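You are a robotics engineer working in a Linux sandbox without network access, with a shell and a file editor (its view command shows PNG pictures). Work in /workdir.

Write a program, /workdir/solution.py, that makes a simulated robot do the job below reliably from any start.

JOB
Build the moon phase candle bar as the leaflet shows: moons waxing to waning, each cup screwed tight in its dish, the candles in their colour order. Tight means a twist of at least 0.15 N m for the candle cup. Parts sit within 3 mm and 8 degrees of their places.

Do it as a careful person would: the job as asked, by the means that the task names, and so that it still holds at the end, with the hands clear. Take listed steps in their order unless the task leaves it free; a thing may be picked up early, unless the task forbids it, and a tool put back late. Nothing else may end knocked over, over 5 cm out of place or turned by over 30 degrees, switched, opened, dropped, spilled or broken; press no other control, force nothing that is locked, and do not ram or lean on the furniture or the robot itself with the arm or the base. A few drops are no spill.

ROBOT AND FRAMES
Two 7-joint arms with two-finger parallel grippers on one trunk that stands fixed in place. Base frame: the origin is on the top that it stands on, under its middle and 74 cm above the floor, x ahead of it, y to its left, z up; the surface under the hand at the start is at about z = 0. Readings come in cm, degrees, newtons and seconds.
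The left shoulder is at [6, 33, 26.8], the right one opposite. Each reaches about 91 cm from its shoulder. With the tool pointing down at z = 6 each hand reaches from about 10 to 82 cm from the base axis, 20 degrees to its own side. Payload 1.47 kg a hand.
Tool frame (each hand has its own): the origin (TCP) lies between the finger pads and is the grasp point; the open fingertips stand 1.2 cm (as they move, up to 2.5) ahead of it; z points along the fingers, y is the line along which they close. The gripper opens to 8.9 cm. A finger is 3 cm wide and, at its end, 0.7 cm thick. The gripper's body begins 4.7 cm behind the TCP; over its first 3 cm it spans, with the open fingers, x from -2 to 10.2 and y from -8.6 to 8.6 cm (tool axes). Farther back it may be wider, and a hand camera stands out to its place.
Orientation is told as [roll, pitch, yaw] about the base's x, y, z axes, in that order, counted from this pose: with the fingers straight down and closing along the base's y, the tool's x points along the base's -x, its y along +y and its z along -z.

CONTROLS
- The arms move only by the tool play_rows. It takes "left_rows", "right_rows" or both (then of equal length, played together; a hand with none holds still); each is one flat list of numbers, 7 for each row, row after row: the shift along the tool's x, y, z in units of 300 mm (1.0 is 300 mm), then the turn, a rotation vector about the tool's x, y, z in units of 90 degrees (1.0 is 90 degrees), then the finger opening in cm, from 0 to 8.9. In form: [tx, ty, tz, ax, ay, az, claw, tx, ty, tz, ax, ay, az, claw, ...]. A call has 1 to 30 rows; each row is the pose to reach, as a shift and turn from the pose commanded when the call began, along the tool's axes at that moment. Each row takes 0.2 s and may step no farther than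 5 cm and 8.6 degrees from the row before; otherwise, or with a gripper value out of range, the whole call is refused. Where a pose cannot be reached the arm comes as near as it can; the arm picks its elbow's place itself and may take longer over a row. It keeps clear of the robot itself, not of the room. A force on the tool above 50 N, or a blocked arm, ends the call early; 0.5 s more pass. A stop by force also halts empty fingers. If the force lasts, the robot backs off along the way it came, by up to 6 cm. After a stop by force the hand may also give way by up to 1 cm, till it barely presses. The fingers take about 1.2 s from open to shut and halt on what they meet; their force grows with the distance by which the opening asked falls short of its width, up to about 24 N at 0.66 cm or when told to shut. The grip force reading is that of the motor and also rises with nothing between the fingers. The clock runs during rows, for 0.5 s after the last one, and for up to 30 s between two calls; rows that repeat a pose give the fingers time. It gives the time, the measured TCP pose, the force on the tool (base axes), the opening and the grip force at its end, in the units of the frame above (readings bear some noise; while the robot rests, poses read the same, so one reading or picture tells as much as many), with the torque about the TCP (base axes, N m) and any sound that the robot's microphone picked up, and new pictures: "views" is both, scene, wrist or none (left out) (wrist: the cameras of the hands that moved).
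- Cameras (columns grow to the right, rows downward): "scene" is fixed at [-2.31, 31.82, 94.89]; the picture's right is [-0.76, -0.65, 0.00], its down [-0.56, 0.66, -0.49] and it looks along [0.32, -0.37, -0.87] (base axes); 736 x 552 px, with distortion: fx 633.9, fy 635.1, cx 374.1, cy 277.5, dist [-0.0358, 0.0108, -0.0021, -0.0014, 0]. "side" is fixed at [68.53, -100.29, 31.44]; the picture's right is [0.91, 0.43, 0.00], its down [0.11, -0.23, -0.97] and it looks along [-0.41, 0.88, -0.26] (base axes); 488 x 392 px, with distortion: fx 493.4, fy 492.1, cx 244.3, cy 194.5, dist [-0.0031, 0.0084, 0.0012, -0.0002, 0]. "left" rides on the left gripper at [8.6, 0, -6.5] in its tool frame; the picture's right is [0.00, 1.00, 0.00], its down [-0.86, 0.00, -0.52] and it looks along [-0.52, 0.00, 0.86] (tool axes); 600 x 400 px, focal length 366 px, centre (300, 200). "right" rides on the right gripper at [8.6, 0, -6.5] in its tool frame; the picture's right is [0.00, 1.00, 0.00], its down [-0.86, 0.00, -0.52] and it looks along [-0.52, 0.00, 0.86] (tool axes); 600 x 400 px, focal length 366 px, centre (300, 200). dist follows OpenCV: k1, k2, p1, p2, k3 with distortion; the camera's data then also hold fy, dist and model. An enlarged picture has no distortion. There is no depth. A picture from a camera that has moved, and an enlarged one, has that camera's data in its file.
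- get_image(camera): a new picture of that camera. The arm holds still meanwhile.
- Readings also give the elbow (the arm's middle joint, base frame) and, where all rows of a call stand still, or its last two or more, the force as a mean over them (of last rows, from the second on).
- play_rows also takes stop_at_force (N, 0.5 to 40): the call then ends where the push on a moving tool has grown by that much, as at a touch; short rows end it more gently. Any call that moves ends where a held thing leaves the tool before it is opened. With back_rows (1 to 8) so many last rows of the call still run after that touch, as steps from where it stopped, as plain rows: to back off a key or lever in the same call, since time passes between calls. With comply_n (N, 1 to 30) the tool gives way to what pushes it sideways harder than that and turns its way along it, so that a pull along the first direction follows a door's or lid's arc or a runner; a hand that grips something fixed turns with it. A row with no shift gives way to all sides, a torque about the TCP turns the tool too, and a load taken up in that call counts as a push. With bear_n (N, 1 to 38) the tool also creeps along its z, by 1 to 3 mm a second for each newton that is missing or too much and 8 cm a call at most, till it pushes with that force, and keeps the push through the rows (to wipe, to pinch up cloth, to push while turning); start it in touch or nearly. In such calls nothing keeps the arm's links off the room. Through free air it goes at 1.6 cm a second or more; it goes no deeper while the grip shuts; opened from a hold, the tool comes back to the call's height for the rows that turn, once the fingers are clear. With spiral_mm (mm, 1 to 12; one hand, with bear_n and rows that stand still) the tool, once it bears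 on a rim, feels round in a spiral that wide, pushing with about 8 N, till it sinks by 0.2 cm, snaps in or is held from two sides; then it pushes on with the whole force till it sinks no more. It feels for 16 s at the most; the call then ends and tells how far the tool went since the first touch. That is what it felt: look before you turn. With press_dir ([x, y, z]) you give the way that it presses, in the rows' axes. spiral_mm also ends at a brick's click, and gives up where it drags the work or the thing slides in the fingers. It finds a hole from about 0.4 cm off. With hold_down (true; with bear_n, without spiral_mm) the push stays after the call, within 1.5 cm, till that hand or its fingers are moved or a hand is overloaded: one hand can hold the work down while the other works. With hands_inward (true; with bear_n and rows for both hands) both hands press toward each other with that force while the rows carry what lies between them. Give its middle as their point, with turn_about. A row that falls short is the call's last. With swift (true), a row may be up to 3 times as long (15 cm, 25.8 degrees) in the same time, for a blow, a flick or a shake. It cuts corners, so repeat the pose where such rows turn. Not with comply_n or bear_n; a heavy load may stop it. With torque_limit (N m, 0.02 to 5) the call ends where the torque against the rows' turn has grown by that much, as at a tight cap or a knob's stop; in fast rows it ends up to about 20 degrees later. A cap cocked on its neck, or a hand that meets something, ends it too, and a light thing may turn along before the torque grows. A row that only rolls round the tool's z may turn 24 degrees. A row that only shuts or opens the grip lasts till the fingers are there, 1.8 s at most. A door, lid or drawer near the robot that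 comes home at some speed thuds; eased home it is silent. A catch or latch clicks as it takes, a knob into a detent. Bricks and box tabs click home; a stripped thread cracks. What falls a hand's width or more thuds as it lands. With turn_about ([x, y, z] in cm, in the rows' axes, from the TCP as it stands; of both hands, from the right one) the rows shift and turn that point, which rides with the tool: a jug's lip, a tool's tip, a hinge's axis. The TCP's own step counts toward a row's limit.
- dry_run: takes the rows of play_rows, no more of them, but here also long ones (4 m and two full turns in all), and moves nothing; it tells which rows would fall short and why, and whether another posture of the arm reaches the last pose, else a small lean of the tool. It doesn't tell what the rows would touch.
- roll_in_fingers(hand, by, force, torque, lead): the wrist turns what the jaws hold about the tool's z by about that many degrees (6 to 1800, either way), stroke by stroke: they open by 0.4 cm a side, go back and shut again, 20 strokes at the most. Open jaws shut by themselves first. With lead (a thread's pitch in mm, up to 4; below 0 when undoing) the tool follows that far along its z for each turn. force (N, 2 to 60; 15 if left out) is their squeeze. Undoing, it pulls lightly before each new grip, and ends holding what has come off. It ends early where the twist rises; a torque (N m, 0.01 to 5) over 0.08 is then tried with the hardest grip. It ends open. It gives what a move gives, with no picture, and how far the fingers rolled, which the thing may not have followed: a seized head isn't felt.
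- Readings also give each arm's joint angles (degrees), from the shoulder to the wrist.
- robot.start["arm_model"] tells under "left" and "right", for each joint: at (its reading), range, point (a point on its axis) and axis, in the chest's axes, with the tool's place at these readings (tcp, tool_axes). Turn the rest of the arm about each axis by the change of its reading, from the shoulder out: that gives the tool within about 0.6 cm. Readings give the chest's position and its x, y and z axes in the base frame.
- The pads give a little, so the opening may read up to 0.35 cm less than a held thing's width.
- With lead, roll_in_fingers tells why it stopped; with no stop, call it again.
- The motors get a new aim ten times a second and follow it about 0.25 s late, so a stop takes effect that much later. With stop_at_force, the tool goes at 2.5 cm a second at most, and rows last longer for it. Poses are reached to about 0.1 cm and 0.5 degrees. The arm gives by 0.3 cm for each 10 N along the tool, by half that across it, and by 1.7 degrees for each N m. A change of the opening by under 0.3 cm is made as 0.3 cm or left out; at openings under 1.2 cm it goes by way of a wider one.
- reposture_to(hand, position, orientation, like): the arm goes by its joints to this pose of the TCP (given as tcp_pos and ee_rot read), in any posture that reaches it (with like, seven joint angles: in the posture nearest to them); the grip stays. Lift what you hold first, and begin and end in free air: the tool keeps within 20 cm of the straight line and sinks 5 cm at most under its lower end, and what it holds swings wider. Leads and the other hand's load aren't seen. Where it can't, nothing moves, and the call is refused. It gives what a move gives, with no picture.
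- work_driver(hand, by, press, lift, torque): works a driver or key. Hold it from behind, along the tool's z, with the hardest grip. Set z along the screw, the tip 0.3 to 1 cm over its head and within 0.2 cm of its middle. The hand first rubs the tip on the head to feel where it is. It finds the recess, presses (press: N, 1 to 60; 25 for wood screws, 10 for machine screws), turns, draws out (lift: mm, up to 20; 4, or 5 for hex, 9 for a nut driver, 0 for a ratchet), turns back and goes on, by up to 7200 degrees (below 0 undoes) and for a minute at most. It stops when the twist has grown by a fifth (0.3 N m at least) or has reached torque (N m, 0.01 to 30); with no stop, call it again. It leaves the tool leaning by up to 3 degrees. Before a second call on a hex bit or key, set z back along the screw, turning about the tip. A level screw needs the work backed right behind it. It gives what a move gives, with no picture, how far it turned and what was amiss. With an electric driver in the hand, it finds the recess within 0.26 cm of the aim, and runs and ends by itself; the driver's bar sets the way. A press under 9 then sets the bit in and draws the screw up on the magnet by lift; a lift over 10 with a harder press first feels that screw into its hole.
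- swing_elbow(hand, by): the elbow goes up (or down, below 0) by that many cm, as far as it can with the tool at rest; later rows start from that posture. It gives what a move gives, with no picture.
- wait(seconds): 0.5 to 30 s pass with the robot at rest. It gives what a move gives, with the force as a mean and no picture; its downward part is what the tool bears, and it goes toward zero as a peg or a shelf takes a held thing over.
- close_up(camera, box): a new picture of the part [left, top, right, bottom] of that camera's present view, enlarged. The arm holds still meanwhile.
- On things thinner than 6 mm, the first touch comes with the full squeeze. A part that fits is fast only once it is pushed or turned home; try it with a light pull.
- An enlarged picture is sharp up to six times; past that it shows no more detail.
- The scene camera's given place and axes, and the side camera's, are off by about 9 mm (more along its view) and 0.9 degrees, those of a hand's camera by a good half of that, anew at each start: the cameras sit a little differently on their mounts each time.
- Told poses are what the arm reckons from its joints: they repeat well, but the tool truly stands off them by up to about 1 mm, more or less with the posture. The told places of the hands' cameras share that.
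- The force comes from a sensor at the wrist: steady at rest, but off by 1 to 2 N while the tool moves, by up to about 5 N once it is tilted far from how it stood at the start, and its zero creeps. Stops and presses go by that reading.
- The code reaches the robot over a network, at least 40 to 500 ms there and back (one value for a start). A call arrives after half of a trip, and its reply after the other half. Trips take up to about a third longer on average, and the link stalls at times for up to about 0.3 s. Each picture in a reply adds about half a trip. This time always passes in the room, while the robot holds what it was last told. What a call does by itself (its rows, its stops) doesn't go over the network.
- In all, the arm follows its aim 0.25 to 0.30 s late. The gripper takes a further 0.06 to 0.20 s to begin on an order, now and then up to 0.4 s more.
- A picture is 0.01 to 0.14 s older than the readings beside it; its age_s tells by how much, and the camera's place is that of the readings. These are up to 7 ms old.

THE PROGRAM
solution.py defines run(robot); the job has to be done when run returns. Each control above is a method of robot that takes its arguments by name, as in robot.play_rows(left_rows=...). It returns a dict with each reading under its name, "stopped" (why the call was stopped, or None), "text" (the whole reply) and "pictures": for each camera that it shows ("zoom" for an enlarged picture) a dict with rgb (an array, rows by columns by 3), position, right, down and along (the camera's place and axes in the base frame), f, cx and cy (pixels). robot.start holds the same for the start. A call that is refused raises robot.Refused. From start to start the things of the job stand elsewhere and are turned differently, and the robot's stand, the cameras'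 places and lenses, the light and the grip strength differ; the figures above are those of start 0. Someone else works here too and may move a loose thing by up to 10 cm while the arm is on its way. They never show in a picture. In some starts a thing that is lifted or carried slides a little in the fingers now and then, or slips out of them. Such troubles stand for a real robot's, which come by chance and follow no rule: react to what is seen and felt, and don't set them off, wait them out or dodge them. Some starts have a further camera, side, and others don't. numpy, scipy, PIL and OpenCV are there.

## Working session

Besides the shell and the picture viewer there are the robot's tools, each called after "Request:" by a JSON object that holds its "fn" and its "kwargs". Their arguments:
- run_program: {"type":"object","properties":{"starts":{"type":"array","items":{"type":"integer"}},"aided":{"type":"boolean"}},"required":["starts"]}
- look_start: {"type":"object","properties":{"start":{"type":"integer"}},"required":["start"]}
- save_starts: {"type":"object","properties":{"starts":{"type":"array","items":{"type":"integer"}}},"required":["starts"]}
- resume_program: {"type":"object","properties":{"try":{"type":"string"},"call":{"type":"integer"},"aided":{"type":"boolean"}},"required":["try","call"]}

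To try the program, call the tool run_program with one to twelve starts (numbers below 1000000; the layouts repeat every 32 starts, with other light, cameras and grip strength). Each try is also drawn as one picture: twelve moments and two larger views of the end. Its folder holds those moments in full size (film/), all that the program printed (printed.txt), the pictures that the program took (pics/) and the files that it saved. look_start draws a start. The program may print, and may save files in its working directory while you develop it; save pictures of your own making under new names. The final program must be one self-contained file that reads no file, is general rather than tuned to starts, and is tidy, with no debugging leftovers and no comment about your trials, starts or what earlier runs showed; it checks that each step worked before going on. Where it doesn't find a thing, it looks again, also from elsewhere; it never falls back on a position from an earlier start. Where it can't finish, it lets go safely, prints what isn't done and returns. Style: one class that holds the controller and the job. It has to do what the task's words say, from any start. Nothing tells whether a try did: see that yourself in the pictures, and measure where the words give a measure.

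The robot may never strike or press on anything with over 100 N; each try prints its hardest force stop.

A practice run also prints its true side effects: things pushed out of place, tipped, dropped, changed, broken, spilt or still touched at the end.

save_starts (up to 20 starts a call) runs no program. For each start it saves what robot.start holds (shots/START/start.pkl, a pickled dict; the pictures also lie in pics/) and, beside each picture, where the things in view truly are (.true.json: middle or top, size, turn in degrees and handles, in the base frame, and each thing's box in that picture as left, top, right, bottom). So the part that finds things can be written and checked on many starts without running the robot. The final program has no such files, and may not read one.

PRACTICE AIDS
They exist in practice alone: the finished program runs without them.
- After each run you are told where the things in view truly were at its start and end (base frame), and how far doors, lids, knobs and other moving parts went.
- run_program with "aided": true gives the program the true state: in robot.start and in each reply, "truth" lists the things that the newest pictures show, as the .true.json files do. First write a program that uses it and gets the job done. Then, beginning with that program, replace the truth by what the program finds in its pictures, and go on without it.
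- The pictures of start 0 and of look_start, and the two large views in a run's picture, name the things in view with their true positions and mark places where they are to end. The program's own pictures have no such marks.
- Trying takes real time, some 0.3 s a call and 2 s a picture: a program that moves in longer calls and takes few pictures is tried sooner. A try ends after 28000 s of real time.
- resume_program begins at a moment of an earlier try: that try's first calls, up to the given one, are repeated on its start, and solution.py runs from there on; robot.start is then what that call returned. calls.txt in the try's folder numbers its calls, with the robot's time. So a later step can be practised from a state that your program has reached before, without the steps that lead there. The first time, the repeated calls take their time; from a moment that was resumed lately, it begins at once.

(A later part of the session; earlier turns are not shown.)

```bash
cd /workdir; wc -l src/*.py; cat build.sh; cat src/f_job.py
```

```text
  210 src/a_head.py
  361 src/b_control.py
  247 src/c_vision.py
   97 src/d_stock.py
  180 src/e_survey.py
  404 src/f_job.py
 1499 total
#!/bin/bash
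# usage: build.sh [dev tail]
cd /workdir; cat src/[a-z]_*.py $1 > solution.py; python -c "import ast;ast.parse(open('solution.py').read())" && wc -l solution.py

    # ------------------------------------------------------------------ planning a transfer

    @staticmethod
    def grasps(part):
        """Families of tool poses that take the part; within a family it comes to sit alike in the hand."""
        width, axis = WIDTHS[part.kind], part.pose[:3, 2]

        def across(tilt, yaw, ahead=0.0, roll=0.0):
            point = apply(shift(*part.pose[:3, 3]) @ turn(z=bearing(axis) + yaw), [ahead, 0, 0])
            grasp = pinch(point, bearing(axis) + yaw, tilt, width, point[2] - width / 2 + 0.1 + 0.04 * abs(roll))
            return part.pose @ turn(z=roll) @ inverse(part.pose) @ grasp

        if not standing(part):
            for hold in (55, 180, -0.94), (-35, 0, 0.94), (45, 180, -1.05), (-45, 0, 1.05), (-25, 0, 0.94), *product((0, 25, -25), (0, 180)):
                yield 0.5 * (abs(hold[0]) == 25), [across(*hold)]
            for penalty, yaws in (4, (0, 180)), (4, (90, 270)), (8, (-15, 15, 165, 195)), (8, (75, 105, 255, 285)):
                rolls = (0, 15, -15) if yaws[0] < 45 else [0]
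                yield penalty, [across(*hold) for hold in product((0, 25, -25, 35, -35, 45, -45, 58), yaws, (0, 0.9, -0.9), rolls)]
        elif axis[2] < 0:
            for tilt, yaw in (55, 180), (-35, 0), (45, 180), (-45, 0):
                hold = turn(y=-90) @ pinch(np.array([1.0, 0, 0]), yaw, tilt, width, 0.1 - width / 2)
                yield 0, [shift(*part.pose[:3, 3]) @ turn(z=azimuth) @ hold for azimuth in range(0, 360, 15)]
        else:
            point = apply(part.pose, [{'crescent': 1, 'half': 1, 'gibbous': 0.6}.get(part.sort, 0), 0, 0])
            yaw = bearing(part.pose[:3, 0])
            families = [[yaw], [yaw + 180]] if part.kind == 'moon' else [range(0, 360, 15)]
            for (rank, (height, floor)), tilt, azimuths in product(enumerate(HOLDS[part.kind]), (0, 20, -20, 38, -38), families):
                yield 2 * rank + 0.05 * abs(tilt), [pinch(point + height * UP, azimuth, tilt, width, point[2] + floor) for azimuth in azimuths]

    @staticmethod
    def in_hand(part, grasp):
        """The part in the tool's frame; a round one is turned to lay its y along the tool's, or else its x along the fingers."""
        pose = inverse(grasp) @ part.pose
        roll = bearing(pose[2]) if abs(pose[1, 2]) > 0.7 else bearing(pose[1]) - 90
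        return moved(part, pose if part.kind == 'moon' else pose @ turn(z=roll))

    def plan_setting(self, arm, load, goals, screwed):
        """The cost, the posture above and the tool pose for setting a load down at the handiest goal."""
        seats = [goal @ inverse(load.pose) for goal in goals]
        seats = [seat for seat in seats if seat[2, 2] < (-0.999 if screwed else -0.35)]
        if not seats:
            return np.inf, None, None
        routes = [[shift(z=HOVER) @ seat, seat @ shift(z=-HOVER)] + [seat @ turn(z=roll) for roll in (-120, -60) if screwed] + [seat]
                  for seat in seats]
        costs, postures = self.plan(arm, routes, span(load) + SPARE)
        if screwed:
            cameras = np.array([[seat @ turn(z=-roll) @ CAMERA_MOUNT for roll in range(0, 121, 30)] for seat in seats])
            costs += np.maximum(0, 13 - np.linalg.norm(cameras[..., :2, 3] - arm.shoulder[:2], axis=2).min(1))
        return costs.min(), postures[costs.argmin()], seats[costs.argmin()]

    def plan_takes(self, part):
        """For each arm and family of grasps, the handiest way to take the part; the cheapest come first."""
        takes = []
        for (penalty, grasps), arm in product(self.grasps(part), self.arms):
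            routes = [[grasp @ shift(z=-HOVER), shift(z=HOVER) @ grasp, grasp] for grasp in grasps]
            costs, postures = self.plan(arm, routes, span(self.in_hand(part, grasps[0])) + SPARE)
            takes.append(SimpleNamespace(cost=costs.min() + penalty + 0.5 * arm.parked, arm=arm, grasp=grasps[costs.argmin()],
                                         posture=postures[costs.argmin()], load=self.in_hand(part, grasps[costs.argmin()])))
        return sorted(takes, key=lambda take: take.cost)

    def plan_transfer(self, takes, goals, screwed=False):
        """The cheapest of the takes, counting the setting down at one of the goal poses."""
        best = SimpleNamespace(cost=np.inf)
        for take in takes:
            if take.cost < best.cost:
                cost = take.cost + self.plan_setting(take.arm, take.load, goals, screwed)[0]
                if cost < best.cost:
                    best = SimpleNamespace(**{**vars(take), 'cost': cost, 'goals': goals})
        return best

    @staticmethod
    def variants(part):
        """The poses that differ only by the part's symmetry."""
        step = 15 if part.kind != 'moon' else 180 if part.sort == 'full' else 360
        return [yawed(part.pose, yaw) for yaw in range(0, 360, step)]

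    def free_spots(self, near):
        """Roomy places on the table, the handier first."""
        points = lattice((4, 60), (-60, 60), (0, 0), 2)
        room = self.levels[0][1][self.cells(points)]
        reaches = np.linalg.norm(points[:, None, :2] - [arm.shoulder[:2] for arm in self.arms], axis=2)
        costs = (np.maximum(0, 9 - room) + 0.2 * np.maximum(0, 28 - reaches.min(1))
                 + 0.05 * np.linalg.norm(points[:, None] - near, axis=2).sum(1))
        spots = []
        for index in np.argsort(costs):
            if room[index] > 3.5 and len(spots) < 20 and all(np.linalg.norm(points[index] - spot) > 7 for spot in spots):
                spots.append(points[index])
        return [shift(*spot) for spot in spots]

    def plan_staging(self, part, takes, target):
        """A transfer to a free spot: upright if it can then go on to its target, else lying where there is more room."""
        spots, options = self.free_spots([middle(part), middle(target)]), []
        for spot in spots:
            staged = moved(part, spot @ shift(z=1.55 * (part.kind == 'cup')))
            transfer = self.plan_transfer(takes, self.variants(staged))
            if transfer.cost < np.inf:
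                transfer.cost += self.plan_transfer(self.plan_takes(staged), self.variants(target), part.kind == 'cup').cost
                options.append(transfer)
            if sum(option.cost < np.inf for option in options) == 3:
                break
        awkward = part.kind == 'cup' and all(option.cost > 9 for option in options)
        for spot in spots[:6] if awkward else []:
            lying = [spot @ shift(z=1.2) @ turn(z=yaw) @ turn(y=90) for yaw in range(0, 360, 30)]
            routes = [[next(self.grasps(moved(part, pose)))[1][0]] for pose in lying]
            costs = np.min([self.plan(arm, routes, WIDTHS['cup'] + SPARE)[0] for arm in self.arms], 0)
            goals = [pose @ turn(z=roll) for pose, cost in zip(lying, costs) if cost < costs.min() + 1 for roll in (0, 180)]
            options.append(self.plan_transfer(takes, goals))
            options[-1].cost += costs.min()
        return min(options, key=lambda option: option.cost, default=SimpleNamespace(cost=np.inf))

    # ------------------------------------------------------------------ handling

    def check_hold(self, arm):
        if abs(self.width(arm) - span(arm.load)) > 0.4:
            kind, arm.load = arm.load.kind, None
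            raise Setback(f'the {kind} is not in the hand')

    def take(self, part, transfer):
        """Looks at the part once more, grips it and lifts it. From above a tall part is hard to place, so earlier views count too."""
        arm, hold, width = transfer.arm, inverse(part.pose) @ transfer.grasp, span(transfer.load)
        self.grip(arm, width + SPARE)
        self.travel(arm, transfer.grasp @ shift(z=-HOVER), transfer.posture, then=transfer.grasp)
        view = self.look(arm)
        guess = moved(part, self.square_with_rack(view, part.pose)) if part.kind == 'moon' else part
        found = self.sight([view], [guess], 1.5, () if standing(part) else (3,))
        if part.kind == 'moon':
            found.pose = found.pose @ shift(x=(inverse(found.pose) @ part.pose)[0, 3])
        elif part.kind == 'candle':
            found.pose = (found.pose + part.pose) / 2
        grasp = found.pose @ hold
        self.misses.append((arm, transfer.posture))
        if self.move(arm, grasp @ shift(z=0.5 - HOVER), 1.0) or self.move(arm, grasp, 0.5, stop_at_force=5):
            raise Setback(f'the hand met something on its way to the {part.kind}')
        self.grip(arm, max(0.0, width - 0.8))
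        arm.load, arm.source = self.in_hand(found, grasp), found
        self.check_hold(arm)
        self.misses.pop()
        self.parts = [other for other in self.parts if other is not part]
        self.rise(arm, HOVER, step=0.7)
        self.check_hold(arm)

    def carry(self, arm, goals, screwed=False):
        """Brings the hand over the handiest goal and gives the tool pose that has its load there."""
        def attempt():
            cost, posture, seat = self.plan_setting(arm, arm.load, goals, screwed)
            if cost == np.inf:
                raise Setback(f'the {arm.load.kind} cannot be set down there')
            self.travel(arm, shift(z=HOVER) @ seat, posture, then=seat)
            return seat

        return self.insist(attempt)

    def height_over(self, arm, seat):
        self.check_hold(arm)
        return self.pose(arm)[2, 3] - seat[2, 3]

    def lower(self, arm, seat, depth):
        """Lowers the load till it touches; tells how far above the seat it stays."""
        self.check_hold(arm)
        if not self.move(arm, shift(z=depth + 0.5) @ seat, 0.5, stop_at_force=5):
            self.move(arm, shift(z=-0.5) @ seat, 0.15, stop_at_force=3)
        return self.height_over(arm, seat)

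    def press(self, arm, seat, **options):
        """Pushes the load straight down; tells how far above the seat it stays."""
        self.move(arm, arm.aim, hold=10, bear_n=8, press_dir=(-arm.aim[2, :3]).tolist(), **options)
        arm.aim = self.pose(arm)
        return self.height_over(arm, seat)

    def insert(self, arm, seat, spiral):
        """Lowers the load into its place, feeling round for the way in if it lands on the rim; tells whether it went in.

        A load that has slid in the fingers keeps the tool high, so it also counts how far it sinks from the first touch.
        For a cup, only screwing can tell.
        """
        depth = DEPTHS[arm.load.kind]
        height = self.lower(arm, seat, depth)
        highest = max(0.62 * depth, height - depth / 2)
        if 0.15 < height < depth + 1:
            height = self.press(arm, seat)
        if highest < height < depth + 1:
            highest = depth + 1 if arm.load.kind == 'cup' else highest
            height = self.press(arm, seat, spiral_mm=spiral)
        if height > highest:
            self.rise(arm, HOVER - height, step=0.7)
        return height <= highest

    def release(self, arm):
        self.grip(arm, span(arm.load) + SPARE)
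        arm.load = None

    def withdraw(self, arm):
        self.move(arm, arm.aim @ shift(z=-HOVER), 1.0)

    def change_posture(self, arm, cramped):
        """Leaves the cup on its stud and comes down round it again in another posture."""
        goals = self.variants(moved(arm.load, arm.aim @ arm.load.pose))
        self.misses.append((arm, cramped))
        self.grip(arm, WIDTHS['cup'] + SPARE)
        self.withdraw(arm)
        if self.move(arm, self.carry(arm, goals, screwed=True), 0.5, stop_at_force=5):
            raise Setback('the hand met something on its way to the cup')

    def screw_tight(self, arm):
        """Turns the cup on its stud till the twist rises at the thread's end; if it does not, the cup is lifted off again."""
        start, rolled, stop = arm.aim, 0.0, ''
        self.grip(arm, WIDTHS['cup'] + SPARE)
        for _ in range(8):
            posture = self.joints(arm)
            reply = self.call('roll_in_fingers', hand=arm.name, by=1700 - rolled, force=20, torque=TWIST, lead=1.0)
            rolled, stop, arm.aim = rolled + abs(reply['fingers rolled']), reply['stopped'] or '', self.pose(arm)
            if rolled > 1600 or (stop and 'room' not in stop):
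                break
            if stop:
                self.change_posture(arm, posture)
                start = arm.aim
        if 'twist' in stop:
            if rolled > 900:
                return True
            self.call('roll_in_fingers', hand=arm.name, by=-rolled - 180, force=20, torque=2 * TWIST, lead=-1.0)
            arm.aim = self.pose(arm)
        self.grip(arm, WIDTHS['cup'] + SPARE)
        self.move(arm, start)
        self.grip(arm, WIDTHS['cup'] - 0.8)
        if self.rise(arm, HOVER, step=0.3, stop_at_force=6):
            self.release(arm)
            raise Setback('the cup neither tightens nor comes off')
        self.check_hold(arm)
        return False

    def stage(self, part, transfer):
        """Moves a part to a free spot."""
        arm = transfer.arm
        self.take(part, transfer)
        seat = self.carry(arm, transfer.goals)
        if self.lower(arm, seat, 0.5) > 1.0:
            self.rise(arm, HOVER, step=0.7)
            raise Setback('the spot is not free')
        vars(part).update(pose=seat @ arm.load.pose, known=False)
        self.parts.append(part)
        self.release(arm)
        self.withdraw(arm)

    def put_back(self, arm):
        """Returns the load to where it was taken from or, failing that, lowers it till it rests on something."""
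        self.check_hold(arm)
        part = arm.source
        try:
            seat = self.carry(arm, self.variants(part))
            if part.kind in ('dish', 'cup') or not any(self.insert(arm, seat, spiral) for spiral in (4, 8)):
                self.lower(arm, seat, DEPTHS[part.kind])
        except Setback:
            if arm.load:
                self.rise(arm, -self.pose(arm)[2, 3], step=1.5, stop_at_force=4)
        if arm.load:
            self.release(arm)

    def fit(self, arm, key):
        """Puts the load in its place on the bar."""
        kind, screwed = key[0], key[0] == 'cup'
        for spiral in (3, 5, 8):
            seat = inverse(self.bar) @ self.carry(arm, self.variants(self.target(key)), screwed)
            self.sight_bar([self.look(arm)])
            if self.insert(arm, shift(z=THREAD * screwed) @ self.bar @ seat, spiral) and (not screwed or self.screw_tight(arm)):
                self.release(arm)
                return self.withdraw(arm)
        raise Setback(f'the {kind} does not go into its place')

    # ------------------------------------------------------------------ the job

    def target(self, key):
        return moved(PLACES[key], self.bar @ PLACES[key].pose)

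    def shows(self, views, key):
        """Whether one of the views shows the part in its place."""
        return any(self.rate([view], self.target(key), 0.3).score > 0.55 for view in views)

    def confirm(self, arm, key):
        """Counts a place as done if the part is seen in it, from above or else from a side; a cup was felt to be tight."""
        self.done.add(key)
        self.map_obstacles()
        for side in (0, -90, 90):
            with suppress(Setback):
                azimuths = bearing(self.bar[:3, 0]) + side + np.array([-30, 0, 30])
                view = self.peer(arm, self.target(key), azimuths) if side else self.look(arm)
                with suppress(Setback):
                    self.sight_bar([view])
                if self.shows([view], key):
                    return
        if key[0] != 'cup':
            self.done.remove(key)
        raise Setback(f'the {key[0]} is not seen in its place')

    def choose(self, key):
        """The loose part for a place: one that lies on the bar, else one as far left or right among its like as the place is."""
        target = self.target(key)
        rivals = [self.target(other) for other in PLACES if other not in self.done and (other[0], PLACES[other].sort) == (key[0], target.sort)]
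        rank = sum(rival.pose[1, 3] < target.pose[1, 3] - 0.1 for rival in rivals)
        while True:
            alike = [part for part in self.parts if (part.kind, part.sort) == (target.kind, target.sort)]
            alike = alike or [part for part in self.parts if part.kind == target.kind == 'moon' and not part.known]
            if not alike:
                raise Setback(f'no {target.kind} for this place is in sight')
            alike = [part for part in alike if self.floor(part.pose[:3, 3])] or alike
            part = sorted(alike, key=lambda part: part.pose[1, 3])[min(rank, len(alike) - 1)]
            self.inspect(part)
            if part.sort == target.sort:
                return part

    def fetch(self, part, target):
        """Takes the part so that it can go to its target and gives the arm; if there is no such way, stages it."""
        self.map_obstacles(part)
        takes = self.plan_takes(part)
        transfer = self.plan_transfer(takes, self.variants(target), part.kind == 'cup')
        if transfer.cost < np.inf:
            self.take(part, transfer)
            return transfer.arm
        if part.kind in ('dish', 'cup'):
            transfer = self.plan_staging(part, takes, target)
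        if transfer.cost == np.inf:
            raise Setback(f'no way was found to bring the {part.kind} to its place')
        return self.stage(part, transfer)

    def place(self, key):
        part = self.choose(key)
        for _ in range(4):
            self.inspect(part)
            arm = self.insist(lambda: self.fetch(part, self.target(key)))
            if arm:
                self.fit(arm, key)
                return self.confirm(arm, key)
        raise Setback(f'the {part.kind} could not be brought within reach')

    def recover(self):
        """Brings the hands up, empty."""
        self.map_obstacles()
        for arm in self.arms:
            with suppress(Setback):
                if arm.load:
                    self.put_back(arm)
            arm.load = None
            if self.pose(arm)[2, 3] < 20:
                self.grip(arm, min(8.9, max(arm.claw, self.width(arm) + SPARE)))
                self.withdraw(arm)

    def achieve(self, key):
        """Tries for a place; after a setback, everything is looked at afresh."""
        for _ in range(5):
            if key in self.done or self.patience == 0:
                break
            try:
                if self.stale:
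                    self.survey()
                self.stale = False
                self.place(key)
            except Setback as setback:
                print(f'{key[0]} {key[1] + 1}: {setback}')
                self.stale, self.patience = True, self.patience - 1
                self.recover()
        self.misses = []

    def review(self):
        """Looks the bar over and strikes off what is no longer in its place."""
        self.map_obstacles()
        views = self.circle_bar()
        self.sight_bar(self.best_views(views, self.bar[:3, 3], 3))
        for key in list(self.done):
            if key[0] in ('moon', 'candle') and not self.shows(views, key):
                self.done.remove(key)
                self.stale = True

    def build(self):
        self.get_bearings()
        for _ in range(2):
            for kind, index in PLACES:
                if kind not in BENEATH or (BENEATH[kind], index) in self.done:
                    self.achieve((kind, index))
            with suppress(Setback):
                self.review()
            if len(self.done) == len(PLACES):
                break

    def finish(self):
        """Clears the hands away and says what is not done."""
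        self.recover()
        for arm in self.arms:
            with suppress(Setback):
                if not arm.parked:
                    self.park(arm)
        missing = [f'{kind} {index + 1}' for kind, index in PLACES if (kind, index) not in self.done]
        print('Not done: ' + ', '.join(missing) if missing else 'The candle bar is built.')

    def run(self):
        """Whatever ends the job, the hands let go safely."""
        try:
            self.build()
        except Exception as reason:
            print(f'Giving up: {reason}')
        self.finish()


def run(robot):
    CandleBar(robot).run()
```

```bash
cd /workdir; cat src/a_head.py src/b_control.py
```

```text
"""Builds the moon phase candle bar: seven moons, four dishes, four cups and four candles.

Lengths are in cm and angles in degrees. A pose is a 4 x 4 matrix in the robot's base frame.
Everything is found with the two hand cameras, whose mounts are calibrated on the bar first.
"""
from contextlib import suppress
from itertools import product
from types import SimpleNamespace

import cv2
import numpy as np
from scipy.optimize import least_squares
from scipy.spatial.transform import Rotation

HANDS = ('left', 'right')
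UP = np.array([0.0, 0.0, 1.0])
TOOL_DOWN = np.diag([-1.0, 1.0, -1.0, 1.0])


def shift(x=0.0, y=0.0, z=0.0):
    pose = np.eye(4)
    pose[:3, 3] = x, y, z
    return pose


def turn(x=0.0, y=0.0, z=0.0):
    pose = np.eye(4)
    pose[:3, :3] = Rotation.from_rotvec([x, y, z], degrees=True).as_matrix()
    return pose


def apply(pose, points):
    return np.asarray(points, float) @ pose[:3, :3].T + pose[:3, 3]


def inverse(pose):
    return np.linalg.inv(pose)


def rotvec(pose):
    return Rotation.from_matrix(pose[..., :3, :3]).as_rotvec(degrees=True)


def bearing(vector):
    return np.degrees(np.arctan2(vector[..., 1], vector[..., 0]))


def wrap(angle):
    return (angle + 180) % 360 - 180


def yawed(pose, angle):
    """The pose turned about the upright through its origin."""
    return shift(*pose[:3, 3]) @ turn(z=angle) @ shift(*-pose[:3, 3]) @ pose


def hand_pose(point, azimuth, tilt=0.0):
    """Fingers down at the point, the camera on the side of the azimuth and raised by the tilt."""
    return shift(*point) @ turn(z=azimuth + 180) @ TOOL_DOWN @ turn(y=tilt)


def fingertip(opening):
    """How far the fingertips stand ahead of the TCP."""
    return np.sqrt(30.25 - (opening / 2 - 0.9) ** 2) - 3.0


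def pinch(point, azimuth, tilt, width, floor):
    """The tool pose that has the point between the pads and the fingers' lowest corner at the floor's height."""
    side, lean, height = (1 if tilt >= 0 else -1), np.radians(abs(tilt) + 1e-6), point[2] - floor
    behind = (min(height / np.tan(lean), 3 / np.cos(lean) - height * np.tan(lean)) - height * np.tan(lean)) / 2
    corner = apply(shift(*point) @ turn(z=azimuth), [-side * behind, 0, -height])
    return hand_pose(corner, azimuth, tilt) @ shift(1.5 * side, 0, -fingertip(width))


CAMERA_MOUNT = shift(8.62, 0, -6.46) @ turn(z=90) @ turn(x=-31.12)


def lattice(x, y, z, pitch):
    """Points that fill the box with these ranges."""
    axes = [np.linspace(a, b, int(np.ceil(abs(b - a) / pitch)) + 1) for a, b in (x, y, z)]
    return np.stack(np.meshgrid(*axes), -1).reshape(-1, 3)


def finger_boxes(opening):
    """The two fingers as boxes in the tool frame."""
    tip, inner = fingertip(opening), opening / 2
    return [((-1.5, 1.5), (side * inner, side * (inner + thick)), (tip - back, tip - front))
            for side in (1, -1) for thick, front, back in ((0.7, 0, 1.0), (1.35, 1.0, 4.1), (1.9, 4.1, 5.1))]


def hand_spheres(opening):
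    """Rows of x, y, z and radius that cover the hand and its camera, in the tool frame."""
    tip = fingertip(opening)
    parts = [(lattice(*box, 1.4 if i % 3 == 1 else 1.0), 0.2 if i % 3 else 0.1) for i, box in enumerate(finger_boxes(opening))]
    for x, side in product((-0.5, 0.5), (1, -1)):
        knuckle = [x, side * (5.3 + 0.37 * opening), tip - 6.6 - 0.18 * opening]
        parts += [(np.linspace([x, side * (opening / 2 + 1.8), tip - 5.3], knuckle, 6), 0.25),
                  (np.linspace(knuckle, [x, side * 5, -6.5 - 0.3 * opening], 4), 0.3)]
    parts += [(lattice((-x, x), (-y, y), (z, z), 2.1), 1.0) for x, y, z in
              ((1.6, 4.2, -5.6), (1.9, 4.2, -7.6), (2.1, 4.0, -9.8), (2.4, 3.8, -12), (2.7, 3.5, -14.5))]
    parts += [(lattice((-4.4, -4.4), (-0.9, 0.9), (-11.4, -9.5), 2), 1.4),
              (np.linspace([4.5, 0, -12.3], [7.5, 0, -10], 3), 0.9), ([[9.35, 0, -8.55]], 2.2)]
    return np.vstack([np.c_[points, np.full(len(points), radius)] for points, radius in parts])


def apart(ours, theirs):
    """For each pair of sets of spheres, the least gap between the two."""
    distance = np.linalg.norm(ours[:, :, None, :3] - theirs[:, None, :, :3], axis=3)
    return (distance - ours[:, :, None, 3] - theirs[:, None, :, 3]).min((1, 2))


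class Setback(Exception):
    """A step did not work out; it may be tried again after a fresh look."""


class Blocked(Setback):
    """The arm cannot take the planned posture; another one may do."""


CELL = 0.25
MAP_ORIGIN = np.array([-20.0, -100.0])
MAP_SHAPE = (440, 800)
MAP_POINTS = np.float32(np.dstack([*(MAP_ORIGIN[:, None, None] + CELL * np.indices(MAP_SHAPE)), np.ones(MAP_SHAPE)]))


def circle(radius, z=0.0, number=24):
    angles = np.linspace(0, 2 * np.pi, number, endpoint=False)
    return np.c_[radius * np.cos(angles), radius * np.sin(angles), np.full(number, z)]


def ramp(values, zero, one):
    return np.clip((values - zero) / (one - zero), 0, 1)


def block(length, width, low, high):
    return lattice((-length / 2, length / 2), (-width / 2, width / 2), (low, high), 1000)


def cylinder(radius, low, high):
    return np.vstack([circle(radius, low), circle(radius, high)])


def moon_shape(terminator):
    """A foot and a disc, in slices. The origin is under the foot; the round side faces +x."""
    angles = np.radians(np.linspace(-90, 90, 13))
    rims = [[[x, y, 2.8 + 2.5 * np.sin(angle)] for x in 2.5 * np.cos(angle) * np.array([1, terminator])
             for y in (-0.4, 0.4)] for angle in angles]
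    return [block(2.8, 0.9, 0, 0.65)] + [np.array(a + b) for a, b in zip(rims, rims[1:])]


BAR_TOP = 2.2
BAR = lattice((-21, 21), (-6, 5.6), (0, BAR_TOP), 50)
RACK_TOP = 2.0
SLOTS = [shift(5.8 * (i - 3), 3.4, BAR_TOP) for i in range(7)]
STUDS = [shift(10 * (i - 1.5), -2.6, BAR_TOP) for i in range(4)]
MOONS = {'crescent': moon_shape(0.4), 'half': moon_shape(0.0), 'gibbous': moon_shape(-0.48), 'full': moon_shape(-1.0)}
DISH_RIM = circle(2.6, 1.1, 48)
CANDLE_TIP = np.vstack([circle(0.65, 9.2), circle(0.2, 10)])
SHAPES = {'dish': [DISH_RIM], 'cup': [cylinder(1.2, -1.55, 1.55)], 'candle': [np.vstack([circle(0.65, 1.6), CANDLE_TIP])], **MOONS}
HIDDEN = {'moon': [block(1.6, 0.7, -1.1, 0)], 'dish': [cylinder(2.6, 0, 1.1)], 'cup': [],
          'candle': [cylinder(0.65, 0, 1.6), cylinder(0.1, 10, 11)]}
COLOURS = ('green', 'yellow', 'red', 'blue')
PHASES = ('crescent', 'half', 'gibbous', 'full', 'gibbous', 'half', 'crescent')
SLOT_HOLE = block(1.92, 0.87, -0.08, -0.08)
STUD = cylinder(0.27, 0.05, 1.12)
COLUMN_GUARD = np.array([1.8, 0, 6.1, 6.3])  # the robot keeps its fingers out of about this sphere at each column's foot
MAST_FOOT = [cylinder(4.7, 0, 4.5), block(7, 7, 4.5, 7.5), lattice((-10, 7.3), (-2.7, 2.7), (8.5, 10.6), 1000),
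             cylinder(3.6, 8.5, 13) - [7.5, 0, 0]]
MAST = [np.vstack([circle(1.7, z) - [0.2 * z - 1.7, 0, 0] for z in (low, low + 8)]) for low in range(10, 58, 8)]


def make_part(kind, sort, pose):
    """A moon's sort is its phase and a candle's its colour. The shape is what shows of the body; a cup's z points to its socket."""
    shape = SHAPES[sort if kind == 'moon' else kind]
    return SimpleNamespace(kind=kind, sort=sort, pose=pose, shape=shape, body=shape + HIDDEN[kind],
                           colour={'moon': 'gold', 'dish': 'grey', 'cup': 'brass'}.get(kind, sort), score=0.0, known=False)


def moved(part, pose):
    return make_part(part.kind, part.sort, pose)


def middle(part):
    points = apply(part.pose, np.vstack(part.shape))
    return (points.min(0) + points.max(0)) / 2


def standing(part):
    return abs(part.pose[2, 2]) > 0.7


def span(load):
    """How wide a part, given in the tool's frame, is between the fingers."""
    return CUP_LENGTH if load.kind == 'cup' and abs(load.pose[1, 2]) > 0.7 else WIDTHS[load.kind]


PLACES = {('moon', i): make_part('moon', PHASES[i], SLOTS[i] @ turn(z=180 * (i > 3))) for i in range(7)}
PLACES.update({('dish', i): make_part('dish', None, STUDS[i]) for i in range(4)})
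PLACES.update({('cup', i): make_part('cup', None, STUDS[i] @ shift(z=1.84)) for i in range(4)})
PLACES.update({('candle', i): make_part('candle', COLOURS[i], STUDS[i] @ shift(z=1.68)) for i in range(4)})
DEPTHS = {'moon': 1.1, 'dish': 1.2, 'cup': 0.6, 'candle': 1.7}
WIDTHS = {'moon': 0.8, 'dish': 5.2, 'cup': 2.4, 'candle': 1.3}
CUP_LENGTH = 3.1
HOLDS = {'moon': [(3.6, 1.8), (4.4, 3.7)], 'dish': [(0.7, 0.25)], 'cup': [(0.75, -0.1)], 'candle': [(8.0, 5.9)]}
BENEATH = {'cup': 'dish', 'candle': 'cup'}
THREAD = 0.3
TWIST = 0.22
HOVER = 7.0
SPARE = 1.1
LEVELS = np.array([1.2, 2.2, 2.5, 3.5, 4.6, 5.7, 7.6, 10.6, 11.7, 15, 21, 30, 90])


class CandleBar:
    """The controller and the job."""

    def __init__(self, robot):
        self.robot = robot
        self.reading = robot.start
        self.arms = [self.describe_arm(name) for name in HANDS]
        column = [cylinder(6.5, 0, 1.5)] + [cylinder(5, z, z + 6) for z in range(1, 30, 6)]
        self.uprights = MAST_FOOT + MAST + [apply(shift(*arm.shoulder[:2]), piece) for arm in self.arms for piece in column]
        self.bar = self.leaflet = None
        self.parts = []
        self.done = set()
        self.misses = []
        self.features, self.view_count = {}, 0
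        self.random = np.random.default_rng(0)
        self.stale = False
        self.patience = 12
        self.clutter = np.zeros(MAP_SHAPE, np.float32)
        self.levels = []
        self.map_obstacles()

    # ------------------------------------------------------------------ kinematics

    def describe_arm(self, name):
        model = self.reading['arm_model'][name]
        chest, tool = shift(*self.reading['chest position']), shift(*model['tcp'])
        chest[:3, :3] = np.transpose(self.reading['chest axes'])
        tool[:3, :3] = np.transpose(model['tool_axes'])
        axes = np.array(model['axis']) @ chest[:3, :3].T
        arm = SimpleNamespace(name=name, axes=axes / np.linalg.norm(axes, axis=1, keepdims=True),
                              points=apply(chest, model['point']), at=np.array(model['at']),
                              limits=np.array(model['range']), tool=chest @ tool, mount=CAMERA_MOUNT,
                              claw=8.9, load=None, parked=False, sweeps=0)
        arm.shoulder = arm.points[0]
        arm.side = np.sign(arm.shoulder[1])
        arm.guard = COLUMN_GUARD + [[[*arm.shoulder[:2], 0, 0]]]
        arm.aim = self.pose(arm)
        return arm

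    def pose(self, arm):
        pose = shift(*self.reading[arm.name + '_tcp_pos'])
        pose[:3, :3] = Rotation.from_euler('xyz', self.reading[arm.name + '_ee_rot'], degrees=True).as_matrix()
        return pose @ TOOL_DOWN

    def joints(self, arm):
        return np.array(self.reading[arm.name + '_joint angles'], float)

    def width(self, arm):
        return self.reading[arm.name + '_grip_width']

    def forward(self, arm, joints):
        """Tool poses, joint axes and joint points for rows of joint angles."""
        carried = np.tile(np.eye(4), (len(joints), 1, 1))
        axes, points = [], []
        for axis, point, angle in zip(arm.axes, arm.points, np.radians(joints - arm.at).T):
            axes.append(carried[:, :3, :3] @ axis)
            points.append(carried[:, :3, :3] @ point + carried[:, :3, 3])
            carried[:, :3, :3] = carried[:, :3, :3] @ Rotation.from_rotvec(angle[:, None] * axis).as_matrix()
            carried[:, :3, 3] = points[-1] - carried[:, :3, :3] @ point
        return carried @ arm.tool, np.stack(axes, 1), np.stack(points, 1)

    def solve(self, arm, goals, seeds):
        """Joint angles near the seeds that reach the goal poses, and by how much they miss them."""
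        joints = seeds.copy()
        for step in range(32):
            tools, axes, points = self.forward(arm, joints)
            error = np.c_[goals[:, :3, 3] - tools[:, :3, 3], 25 * np.radians(rotvec(goals @ inverse(tools)))]
            jacobian = np.concatenate([np.cross(axes, tools[:, None, :3, 3] - points), 25 * axes], 2)
            excess = joints - np.clip(joints, arm.limits[:, 0] + 8, arm.limits[:, 1] - 8)
            stiff, pull = 300 * (excess != 0), np.array([0, 0, 1, 0, 0.3, 0, 0]) * (step < 24)
            matrix = jacobian @ jacobian.transpose(0, 2, 1) + np.eye(7) * (1 + pull + stiff)[:, None]
            push = jacobian @ error[..., None] + np.radians(pull * (seeds - joints) - stiff * excess)[..., None]
            change = np.degrees(np.linalg.solve(matrix, push)[..., 0])
            joints += change * 15 / np.maximum(15, abs(change).max(1, keepdims=True))
        return joints, np.linalg.norm(error, axis=1)

    def seeds(self, arm, goals, flip):
        """Elbow-up postures; a flipped wrist (1 or -1) reaches close to the arm's own column."""
        sense = np.sign(arm.axes[0, 2])
        heading = bearing(goals[:, :3, 3] - arm.shoulder)
        camera = bearing(goals[:, :3, 1]) + 90
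        seeds = np.tile([0.0, -12, 0, 150, 165 * flip, -32 if flip else 40, 0], (len(goals), 1))
        seeds[:, 0] = sense * heading
        seeds[:, 6] = wrap(sense * (heading - camera) - seeds[:, 4])
        return seeds

    # ------------------------------------------------------------------ obstacles

    @staticmethod
    def cells(points):
        """Row and column of the map cells under these points."""
        index = np.rint((np.asarray(points)[..., :2] - MAP_ORIGIN) / CELL).astype(int)
        return np.clip(index[..., 0], 0, MAP_SHAPE[0] - 1), np.clip(index[..., 1], 0, MAP_SHAPE[1] - 1)

    def paint(self, chart, points, value):
        """Fills the hull of the points in a map."""
        corners = np.stack(self.cells(points)[::-1], -1).astype(np.int32)
        cv2.fillConvexPoly(chart, cv2.convexHull(corners), float(value))

    def placed(self):
        return [self.target(key) for key in self.done]

    def map_obstacles(self, without=None):
        """Keeps, for each level, the distance to the nearest thing at least that high."""
        solids = [apply(shift(*arm.shoulder[:2]), circle(6.5, 2.2)) for arm in self.arms]
        solids += MAST_FOOT + [lattice((-20, 1.5), (-2, 2), (90, 90), 30)]
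        if self.bar is not None:
            solids += [apply(self.bar, BAR)] + [apply(self.bar @ stud, STUD) for stud in STUDS]
            solids += [apply(self.leaflet, lattice((0.55 * low - 0.5, 21), (-21.5, 21.5), (high, high), 50))
                       for low, high in zip(np.r_[0, LEVELS], LEVELS[:-1])]
            solids += [apply(part.pose, np.vstack(part.body)) for part in self.parts + self.placed() if part is not without]
        heights = np.zeros(MAP_SHAPE, np.float32)
        for points in sorted(solids, key=lambda points: points[:, 2].max()):
            self.paint(heights, points, points[:, 2].max())
        heights = np.searchsorted(LEVELS + 0.06, np.maximum(heights, self.clutter)) + (heights + self.clutter > 0)
        self.levels = [(LEVELS[level - 1], CELL * cv2.distanceTransform(np.uint8(heights < level), cv2.DIST_L2, 5))
                       for level in np.unique(heights[heights > 0])]

    def room(self, spheres):
        """The gaps between spheres and the things on the table; the fingertips' small spheres may skim over them."""
        row, column = self.cells(spheres)
        z, radius = spheres[..., 2], spheres[..., 3]
        trust = np.where(radius < 0.3, 25, 1)
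        gaps = trust * z
        for height, distance in self.levels:
            gaps = np.minimum(gaps, np.hypot(distance[row, column], trust * np.maximum(z - height, 0)))
        return gaps - radius

    def link_spheres(self, arm, joints):
        """Spheres over the upper arm, and over the forearm and the wrist."""
        tools, axes, points = self.forward(arm, joints)
        shoulder, elbow, wrist, flange = points[:, 0], points[:, 3], points[:, 5], points[:, 6]

        def chain(start, end, number, radius):
            centres = np.linspace(start, end, number, axis=1)
            return np.concatenate([centres, np.full((*centres.shape[:2], 1), radius)], 2)

        upper = [chain(shoulder, shoulder - 6 * arm.side * axes[:, 1], 2, 5.5), chain(shoulder, elbow, 6, 5.5)]
        lower = [chain(elbow, wrist, 7, 5.5), chain(flange + 10 * (flange - tools[:, :3, 3]) / 15.3, flange, 4, 4.7)]
        return np.concatenate(upper, 1), np.concatenate(lower, 1)

    @staticmethod
    def carried_spheres(tools, spheres):
        centres = spheres[:, :3] @ tools[:, :3, :3].transpose(0, 2, 1) + tools[:, None, :3, 3]
        return np.concatenate([centres, np.broadcast_to(spheres[:, 3:], (*centres.shape[:2], 1))], 2)

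    def clearance(self, arm, joints, spheres, other_too=False):
        """For each posture, the least gap of the arm and the tool's spheres to the table's things and the robot."""
        hand = self.carried_spheres(self.forward(arm, joints)[0], spheres)
        upper, lower = self.link_spheres(arm, joints)
        other = self.other(arm)
        fixed = [[*each.shoulder[:2], z, 6.0] for each in self.arms for z in range(3, 24, 4)]
        fixed += [[*other.shoulder + [0, 0, z], 13.0] for z in (0, 10)]
        if other_too:
            posture = self.joints(other)[None]
            fixed += list(np.concatenate(self.link_spheres(other, posture), 1)[0])
            fixed += [[*point, 7.0] for point in apply(self.pose(other), [[0, 0, -3], [6, 0, -8], [0, 0, -10]])]
        moving = np.concatenate([hand, lower], 1)
        return np.min([self.room(np.concatenate([hand, lower, upper[:, 4:]], 1)).min(1),
                       apart(moving, np.array(fixed)[None]), apart(hand, upper), apart(hand, arm.guard),
                       apart(lower[:, -4:], upper[:, :5])], 0)

    def other(self, arm):
        return self.arms[arm is self.arms[0]]

    def plan(self, arm, routes, opening, margin=0.1):
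        """The cost and the first posture of each route, a list of poses whose last is the tightest."""
        routes, spheres = np.array(routes), hand_spheres(opening)
        costs, postures = np.full(len(routes), np.inf), np.zeros((len(routes), 7))
        gaps = np.min([self.room(self.carried_spheres(poses, spheres)).min(1) for poses in routes.swapaxes(0, 1)], 0)
        reach = np.linalg.norm(routes[:, -1, :2, 3] - arm.shoulder[:2], axis=1)
        for flip in (0, 1, -1):
            open_ = np.flatnonzero((gaps > margin) & (reach < (27 if flip else 88)))
            if not len(open_):
                continue
            joints, cost = self.seeds(arm, routes[open_, -1], flip), np.zeros(len(open_))
            for poses in routes[open_].swapaxes(0, 1)[::-1]:
                before = joints
                joints, miss = self.solve(arm, poses, joints)
                gap = self.clearance(arm, joints, spheres)
                strain = (((joints[:, 2] / 70) ** 2 + (joints[:, 6] / 160) ** 6 + np.maximum(0, 3 - joints[:, 3] / 20))
                          + 1.5 * abs(flip) + 3 * np.maximum(0, 1 - (gap - margin) / 2.5) ** 2
                          + 8 * (apart(self.carried_spheres(poses, spheres), arm.guard) < 0.6))
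                jump = cost.any() and abs(joints - before)[:, 3:6].max(1) > 70
                cost = np.maximum(cost, np.where((miss < 0.08) & (gap > margin) & ~np.asarray(jump), strain + 1e-6, np.inf))
            cost += sum(8 * (abs(joints - posture).max(1) < 25) for each, posture in self.misses if each is arm)
            better = cost < costs[open_]
            costs[open_[better]], postures[open_[better]] = cost[better], joints[better]
        return costs, postures

    # ------------------------------------------------------------------ motion

    def call(self, control, **arguments):
        reply = getattr(self.robot, control)(**arguments)
        if 'left_tcp_pos' in reply:
            self.reading = reply
        return reply

    def rows(self, arm, goal, step, hold=0):
        way = inverse(arm.aim) @ goal
        offset, rotation = way[:3, 3], rotvec(way)
        number = int(np.clip(np.ceil(max(np.linalg.norm(offset) / step, np.linalg.norm(rotation) / 8)), 1, 30 - hold))
        shares = np.minimum(np.arange(1, number + hold + 1) / number, 1)
        flat = [float(value) for share in shares for value in (*offset * share / 30, *rotation * share / 90, arm.claw)]
        return {arm.name + '_rows': flat}

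    def move(self, arm, goal, step=3.0, hold=0, **options):
        """Goes straight to the goal; tells whether something stopped the move."""
        stopped = self.call('play_rows', **self.rows(arm, goal, step, hold), **options)['stopped']
        astray = np.linalg.norm(self.pose(arm)[:3, 3] - goal[:3, 3]) > 1.0
        arm.aim = self.pose(arm) if stopped or astray else goal
        return bool(stopped) or astray

    def rise(self, arm, height, **options):
        return self.move(arm, shift(z=height) @ arm.aim, **options)

    def grip(self, arm, opening):
        arm.claw = opening
        self.move(arm, arm.aim)
        return self.width(arm)

    def reposture(self, arm, goal, joints):
        angles = Rotation.from_matrix((goal @ TOOL_DOWN)[:3, :3]).as_euler('xyz', degrees=True)
        try:
            reply = self.call('reposture_to', hand=arm.name, position=goal[:3, 3].tolist(),
                              orientation=angles.tolist(), like=joints.tolist())
        except self.robot.Refused:
            return False
        arm.aim = goal
        if reply['stopped'] or np.linalg.norm(self.pose(arm)[:3, 3] - goal[:3, 3]) > 1.0:
            arm.aim = self.pose(arm)
            raise Setback('the arm was stopped on its way')
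        return True

    def find_way(self, arm, joints):
        """Postures to pass through, the given one last, so that the arm and its load stay clear."""
        spheres = hand_spheres(self.width(arm))
        if arm.load:
            spheres = np.vstack([spheres, np.pad(apply(arm.load.pose, np.vstack(arm.load.body)), [(0, 0), (0, 1)])])
        spheres[:, 3] = np.maximum(spheres[:, 3], 0.3)
        ends = np.array([self.joints(arm), joints])
        tools, end_gaps = self.forward(arm, ends)[0], self.clearance(arm, ends, spheres, True)

        def farthest(start, end):
            """The last clear posture over the table on this line; near the ends, less room is asked for."""
            path = np.linspace(start, end, int(abs(end - start).max() / 3) + 2)
            points = self.forward(arm, path)[0][:, :3, 3]
            away = np.linalg.norm(points[:, None] - tools[:, :3, 3], axis=2)
            tight = self.clearance(arm, path, spheres, True) < np.minimum(margin, (end_gaps - 0.3 + 0.1 * away).min(1))
            tight |= (abs(points - [25, 0, 24]) > [37, 76, 26]).any(1) & (away.min(1) > 15)
            return path[max(0, tight.argmax() - 2)] if tight.any() else end

        ways, hints = [list(ends)], []
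        for height in (20, 32):
            raised = tools.copy()
            raised[:, 2, 3] = np.maximum(raised[:, 2, 3] + 5, height)
            first, last = self.solve(arm, raised, ends)[0]
            ways += [[ends[0], *stops, joints] for stops in ([first], [last], [first, last])]
            hints += [first, last]
        for margin in (2.5, 1.2):
            way = next((way for way in ways if all(farthest(a, b) is b for a, b in zip(way, way[1:]))), None)
            way = way or self.explore(arm, ends, hints, farthest)
            if way:
                return way[1:]
        raise self.blocked(arm, joints, 'there is no free way')

    def explore(self, arm, ends, hints, farthest):
        """Grows a random tree of clear moves from either end till the two meet, and straightens the way found."""
        typical = np.array([[0, -25, 0, 115, 0, 90, 0], *ends])
        trees = [[[end]] for end in ends]
        for attempt in range(500):
            order = trees[::(1, -1)[attempt % 2]]
            if attempt < len(hints):
                aim = hints[attempt]
            elif attempt % 3:
                aim = self.random.normal(order[0][self.random.integers(len(order[0]))][-1], 20)
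            else:
                aim = self.random.uniform(typical.min(0) - 25, typical.max(0) + 25)
            aim = np.clip(aim, arm.limits[:, 0] + 8, arm.limits[:, 1] - 8)
            for tree in order:
                branch = min(tree, key=lambda branch: np.linalg.norm(branch[-1] - aim))
                aim = farthest(branch[-1], aim)
                if np.array_equal(aim, branch[-1]):
                    break
                tree.append(branch + [aim])
            if trees[0][-1][-1] is trees[1][-1][-1]:
                rest, way = trees[0][-1][1:] + trees[1][-1][-2::-1], [ends[0]]
                while rest:
                    index = next((i for i in range(len(rest))[::-1] if farthest(way[-1], rest[i]) is rest[i]), 0)
                    way, rest = way + [rest[index]], rest[index + 1:]
                return way
        return None

    def blocked(self, arm, joints, why):
        """Notes a posture that later plans are to avoid."""
        self.misses.append((arm, joints))
        return Blocked(why)

    @staticmethod
    def insist(action):
        """Repeats an action that plans its own way, as long as it is only blocked."""
        for _ in range(6):
            try:
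                return action()
            except Blocked as blocked:
                why = str(blocked)
        raise Setback(why)

    def swing(self, arm, start, end, goal=None, depth=5):
        """Goes from one posture to the next, in pieces so short that the robot has no other way to choose."""
        tools = self.forward(arm, np.linspace(start, end, 9))[0]
        bulge = np.linalg.norm(tools[:, :3, 3] - np.linspace(tools[0, :3, 3], tools[-1, :3, 3], 9), axis=1).max()
        sag = tools[[0, -1], 2, 3].min() - tools[:, 2, 3].min()
        lean = np.linalg.norm(tools[:, :3, 2] - np.linspace(tools[0, :3, 2], tools[-1, :3, 2], 9), axis=1).max()
        short = bulge < 7 and sag < 3 and lean < (0.15 if arm.load else 0.6)
        if (short or not depth) and self.reposture(arm, tools[-1] if goal is None else goal, end):
            return True
        halfway = (start + end) / 2
        return depth > 0 and self.swing(arm, start, halfway, None, depth - 1) and self.swing(arm, halfway, end, goal, depth - 1)

    def emerge(self, arm):
        """Raises a hand that stands where the map, to be safe, has something."""
        points = hand_spheres(self.width(arm)) * [1, 1, 1, 0]
        for _ in range(4):
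            if self.room(self.carried_spheres(arm.aim[None], points)).min() <= 0:
                self.rise(arm, 4)

    def travel(self, arm, goal, joints, then=None):
        """Takes the arm through free air to the goal, in the posture given, and makes sure that it can go on from there."""
        if not self.other(arm).parked and arm.parked:
            self.park(self.other(arm))
        self.emerge(arm)
        stops = self.find_way(arm, joints)
        arm.parked = False
        if not all(self.swing(arm, self.joints(arm), stop, goal if stop is stops[-1] else None) for stop in stops):
            raise self.blocked(arm, joints, 'the arm cannot get there')
        if then is not None and 'fall short' in self.call('dry_run', **self.rows(arm, then, 1.0))['text']:
            raise self.blocked(arm, joints, 'the arm cannot get down there')

    def go(self, arm, goals, penalties=0.0):
        """Travels to the handiest of these poses."""
        def attempt():
            costs, postures = self.plan(arm, [[goal] for goal in goals], self.width(arm), margin=1.0)
            best = np.argmin(costs + penalties)
            if costs[best] == np.inf:
                raise Setback('a pose is out of reach')
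            self.travel(arm, goals[best], postures[best])

        self.insist(attempt)

    def around(self, arm, heading, reach, height, tilt=0.0):
        """A pose at that reach from the arm's column; the heading counts outward from straight ahead."""
        azimuth = arm.side * heading
        return hand_pose(apply(shift(*arm.shoulder[:2]) @ turn(z=azimuth), [reach, 0, height]), azimuth, tilt)

    def park(self, arm):
        arm.parked = False
        self.go(arm, [self.around(arm, heading, 36, 36) for heading in (70, 100)], [0, 2])
        arm.parked = True
```

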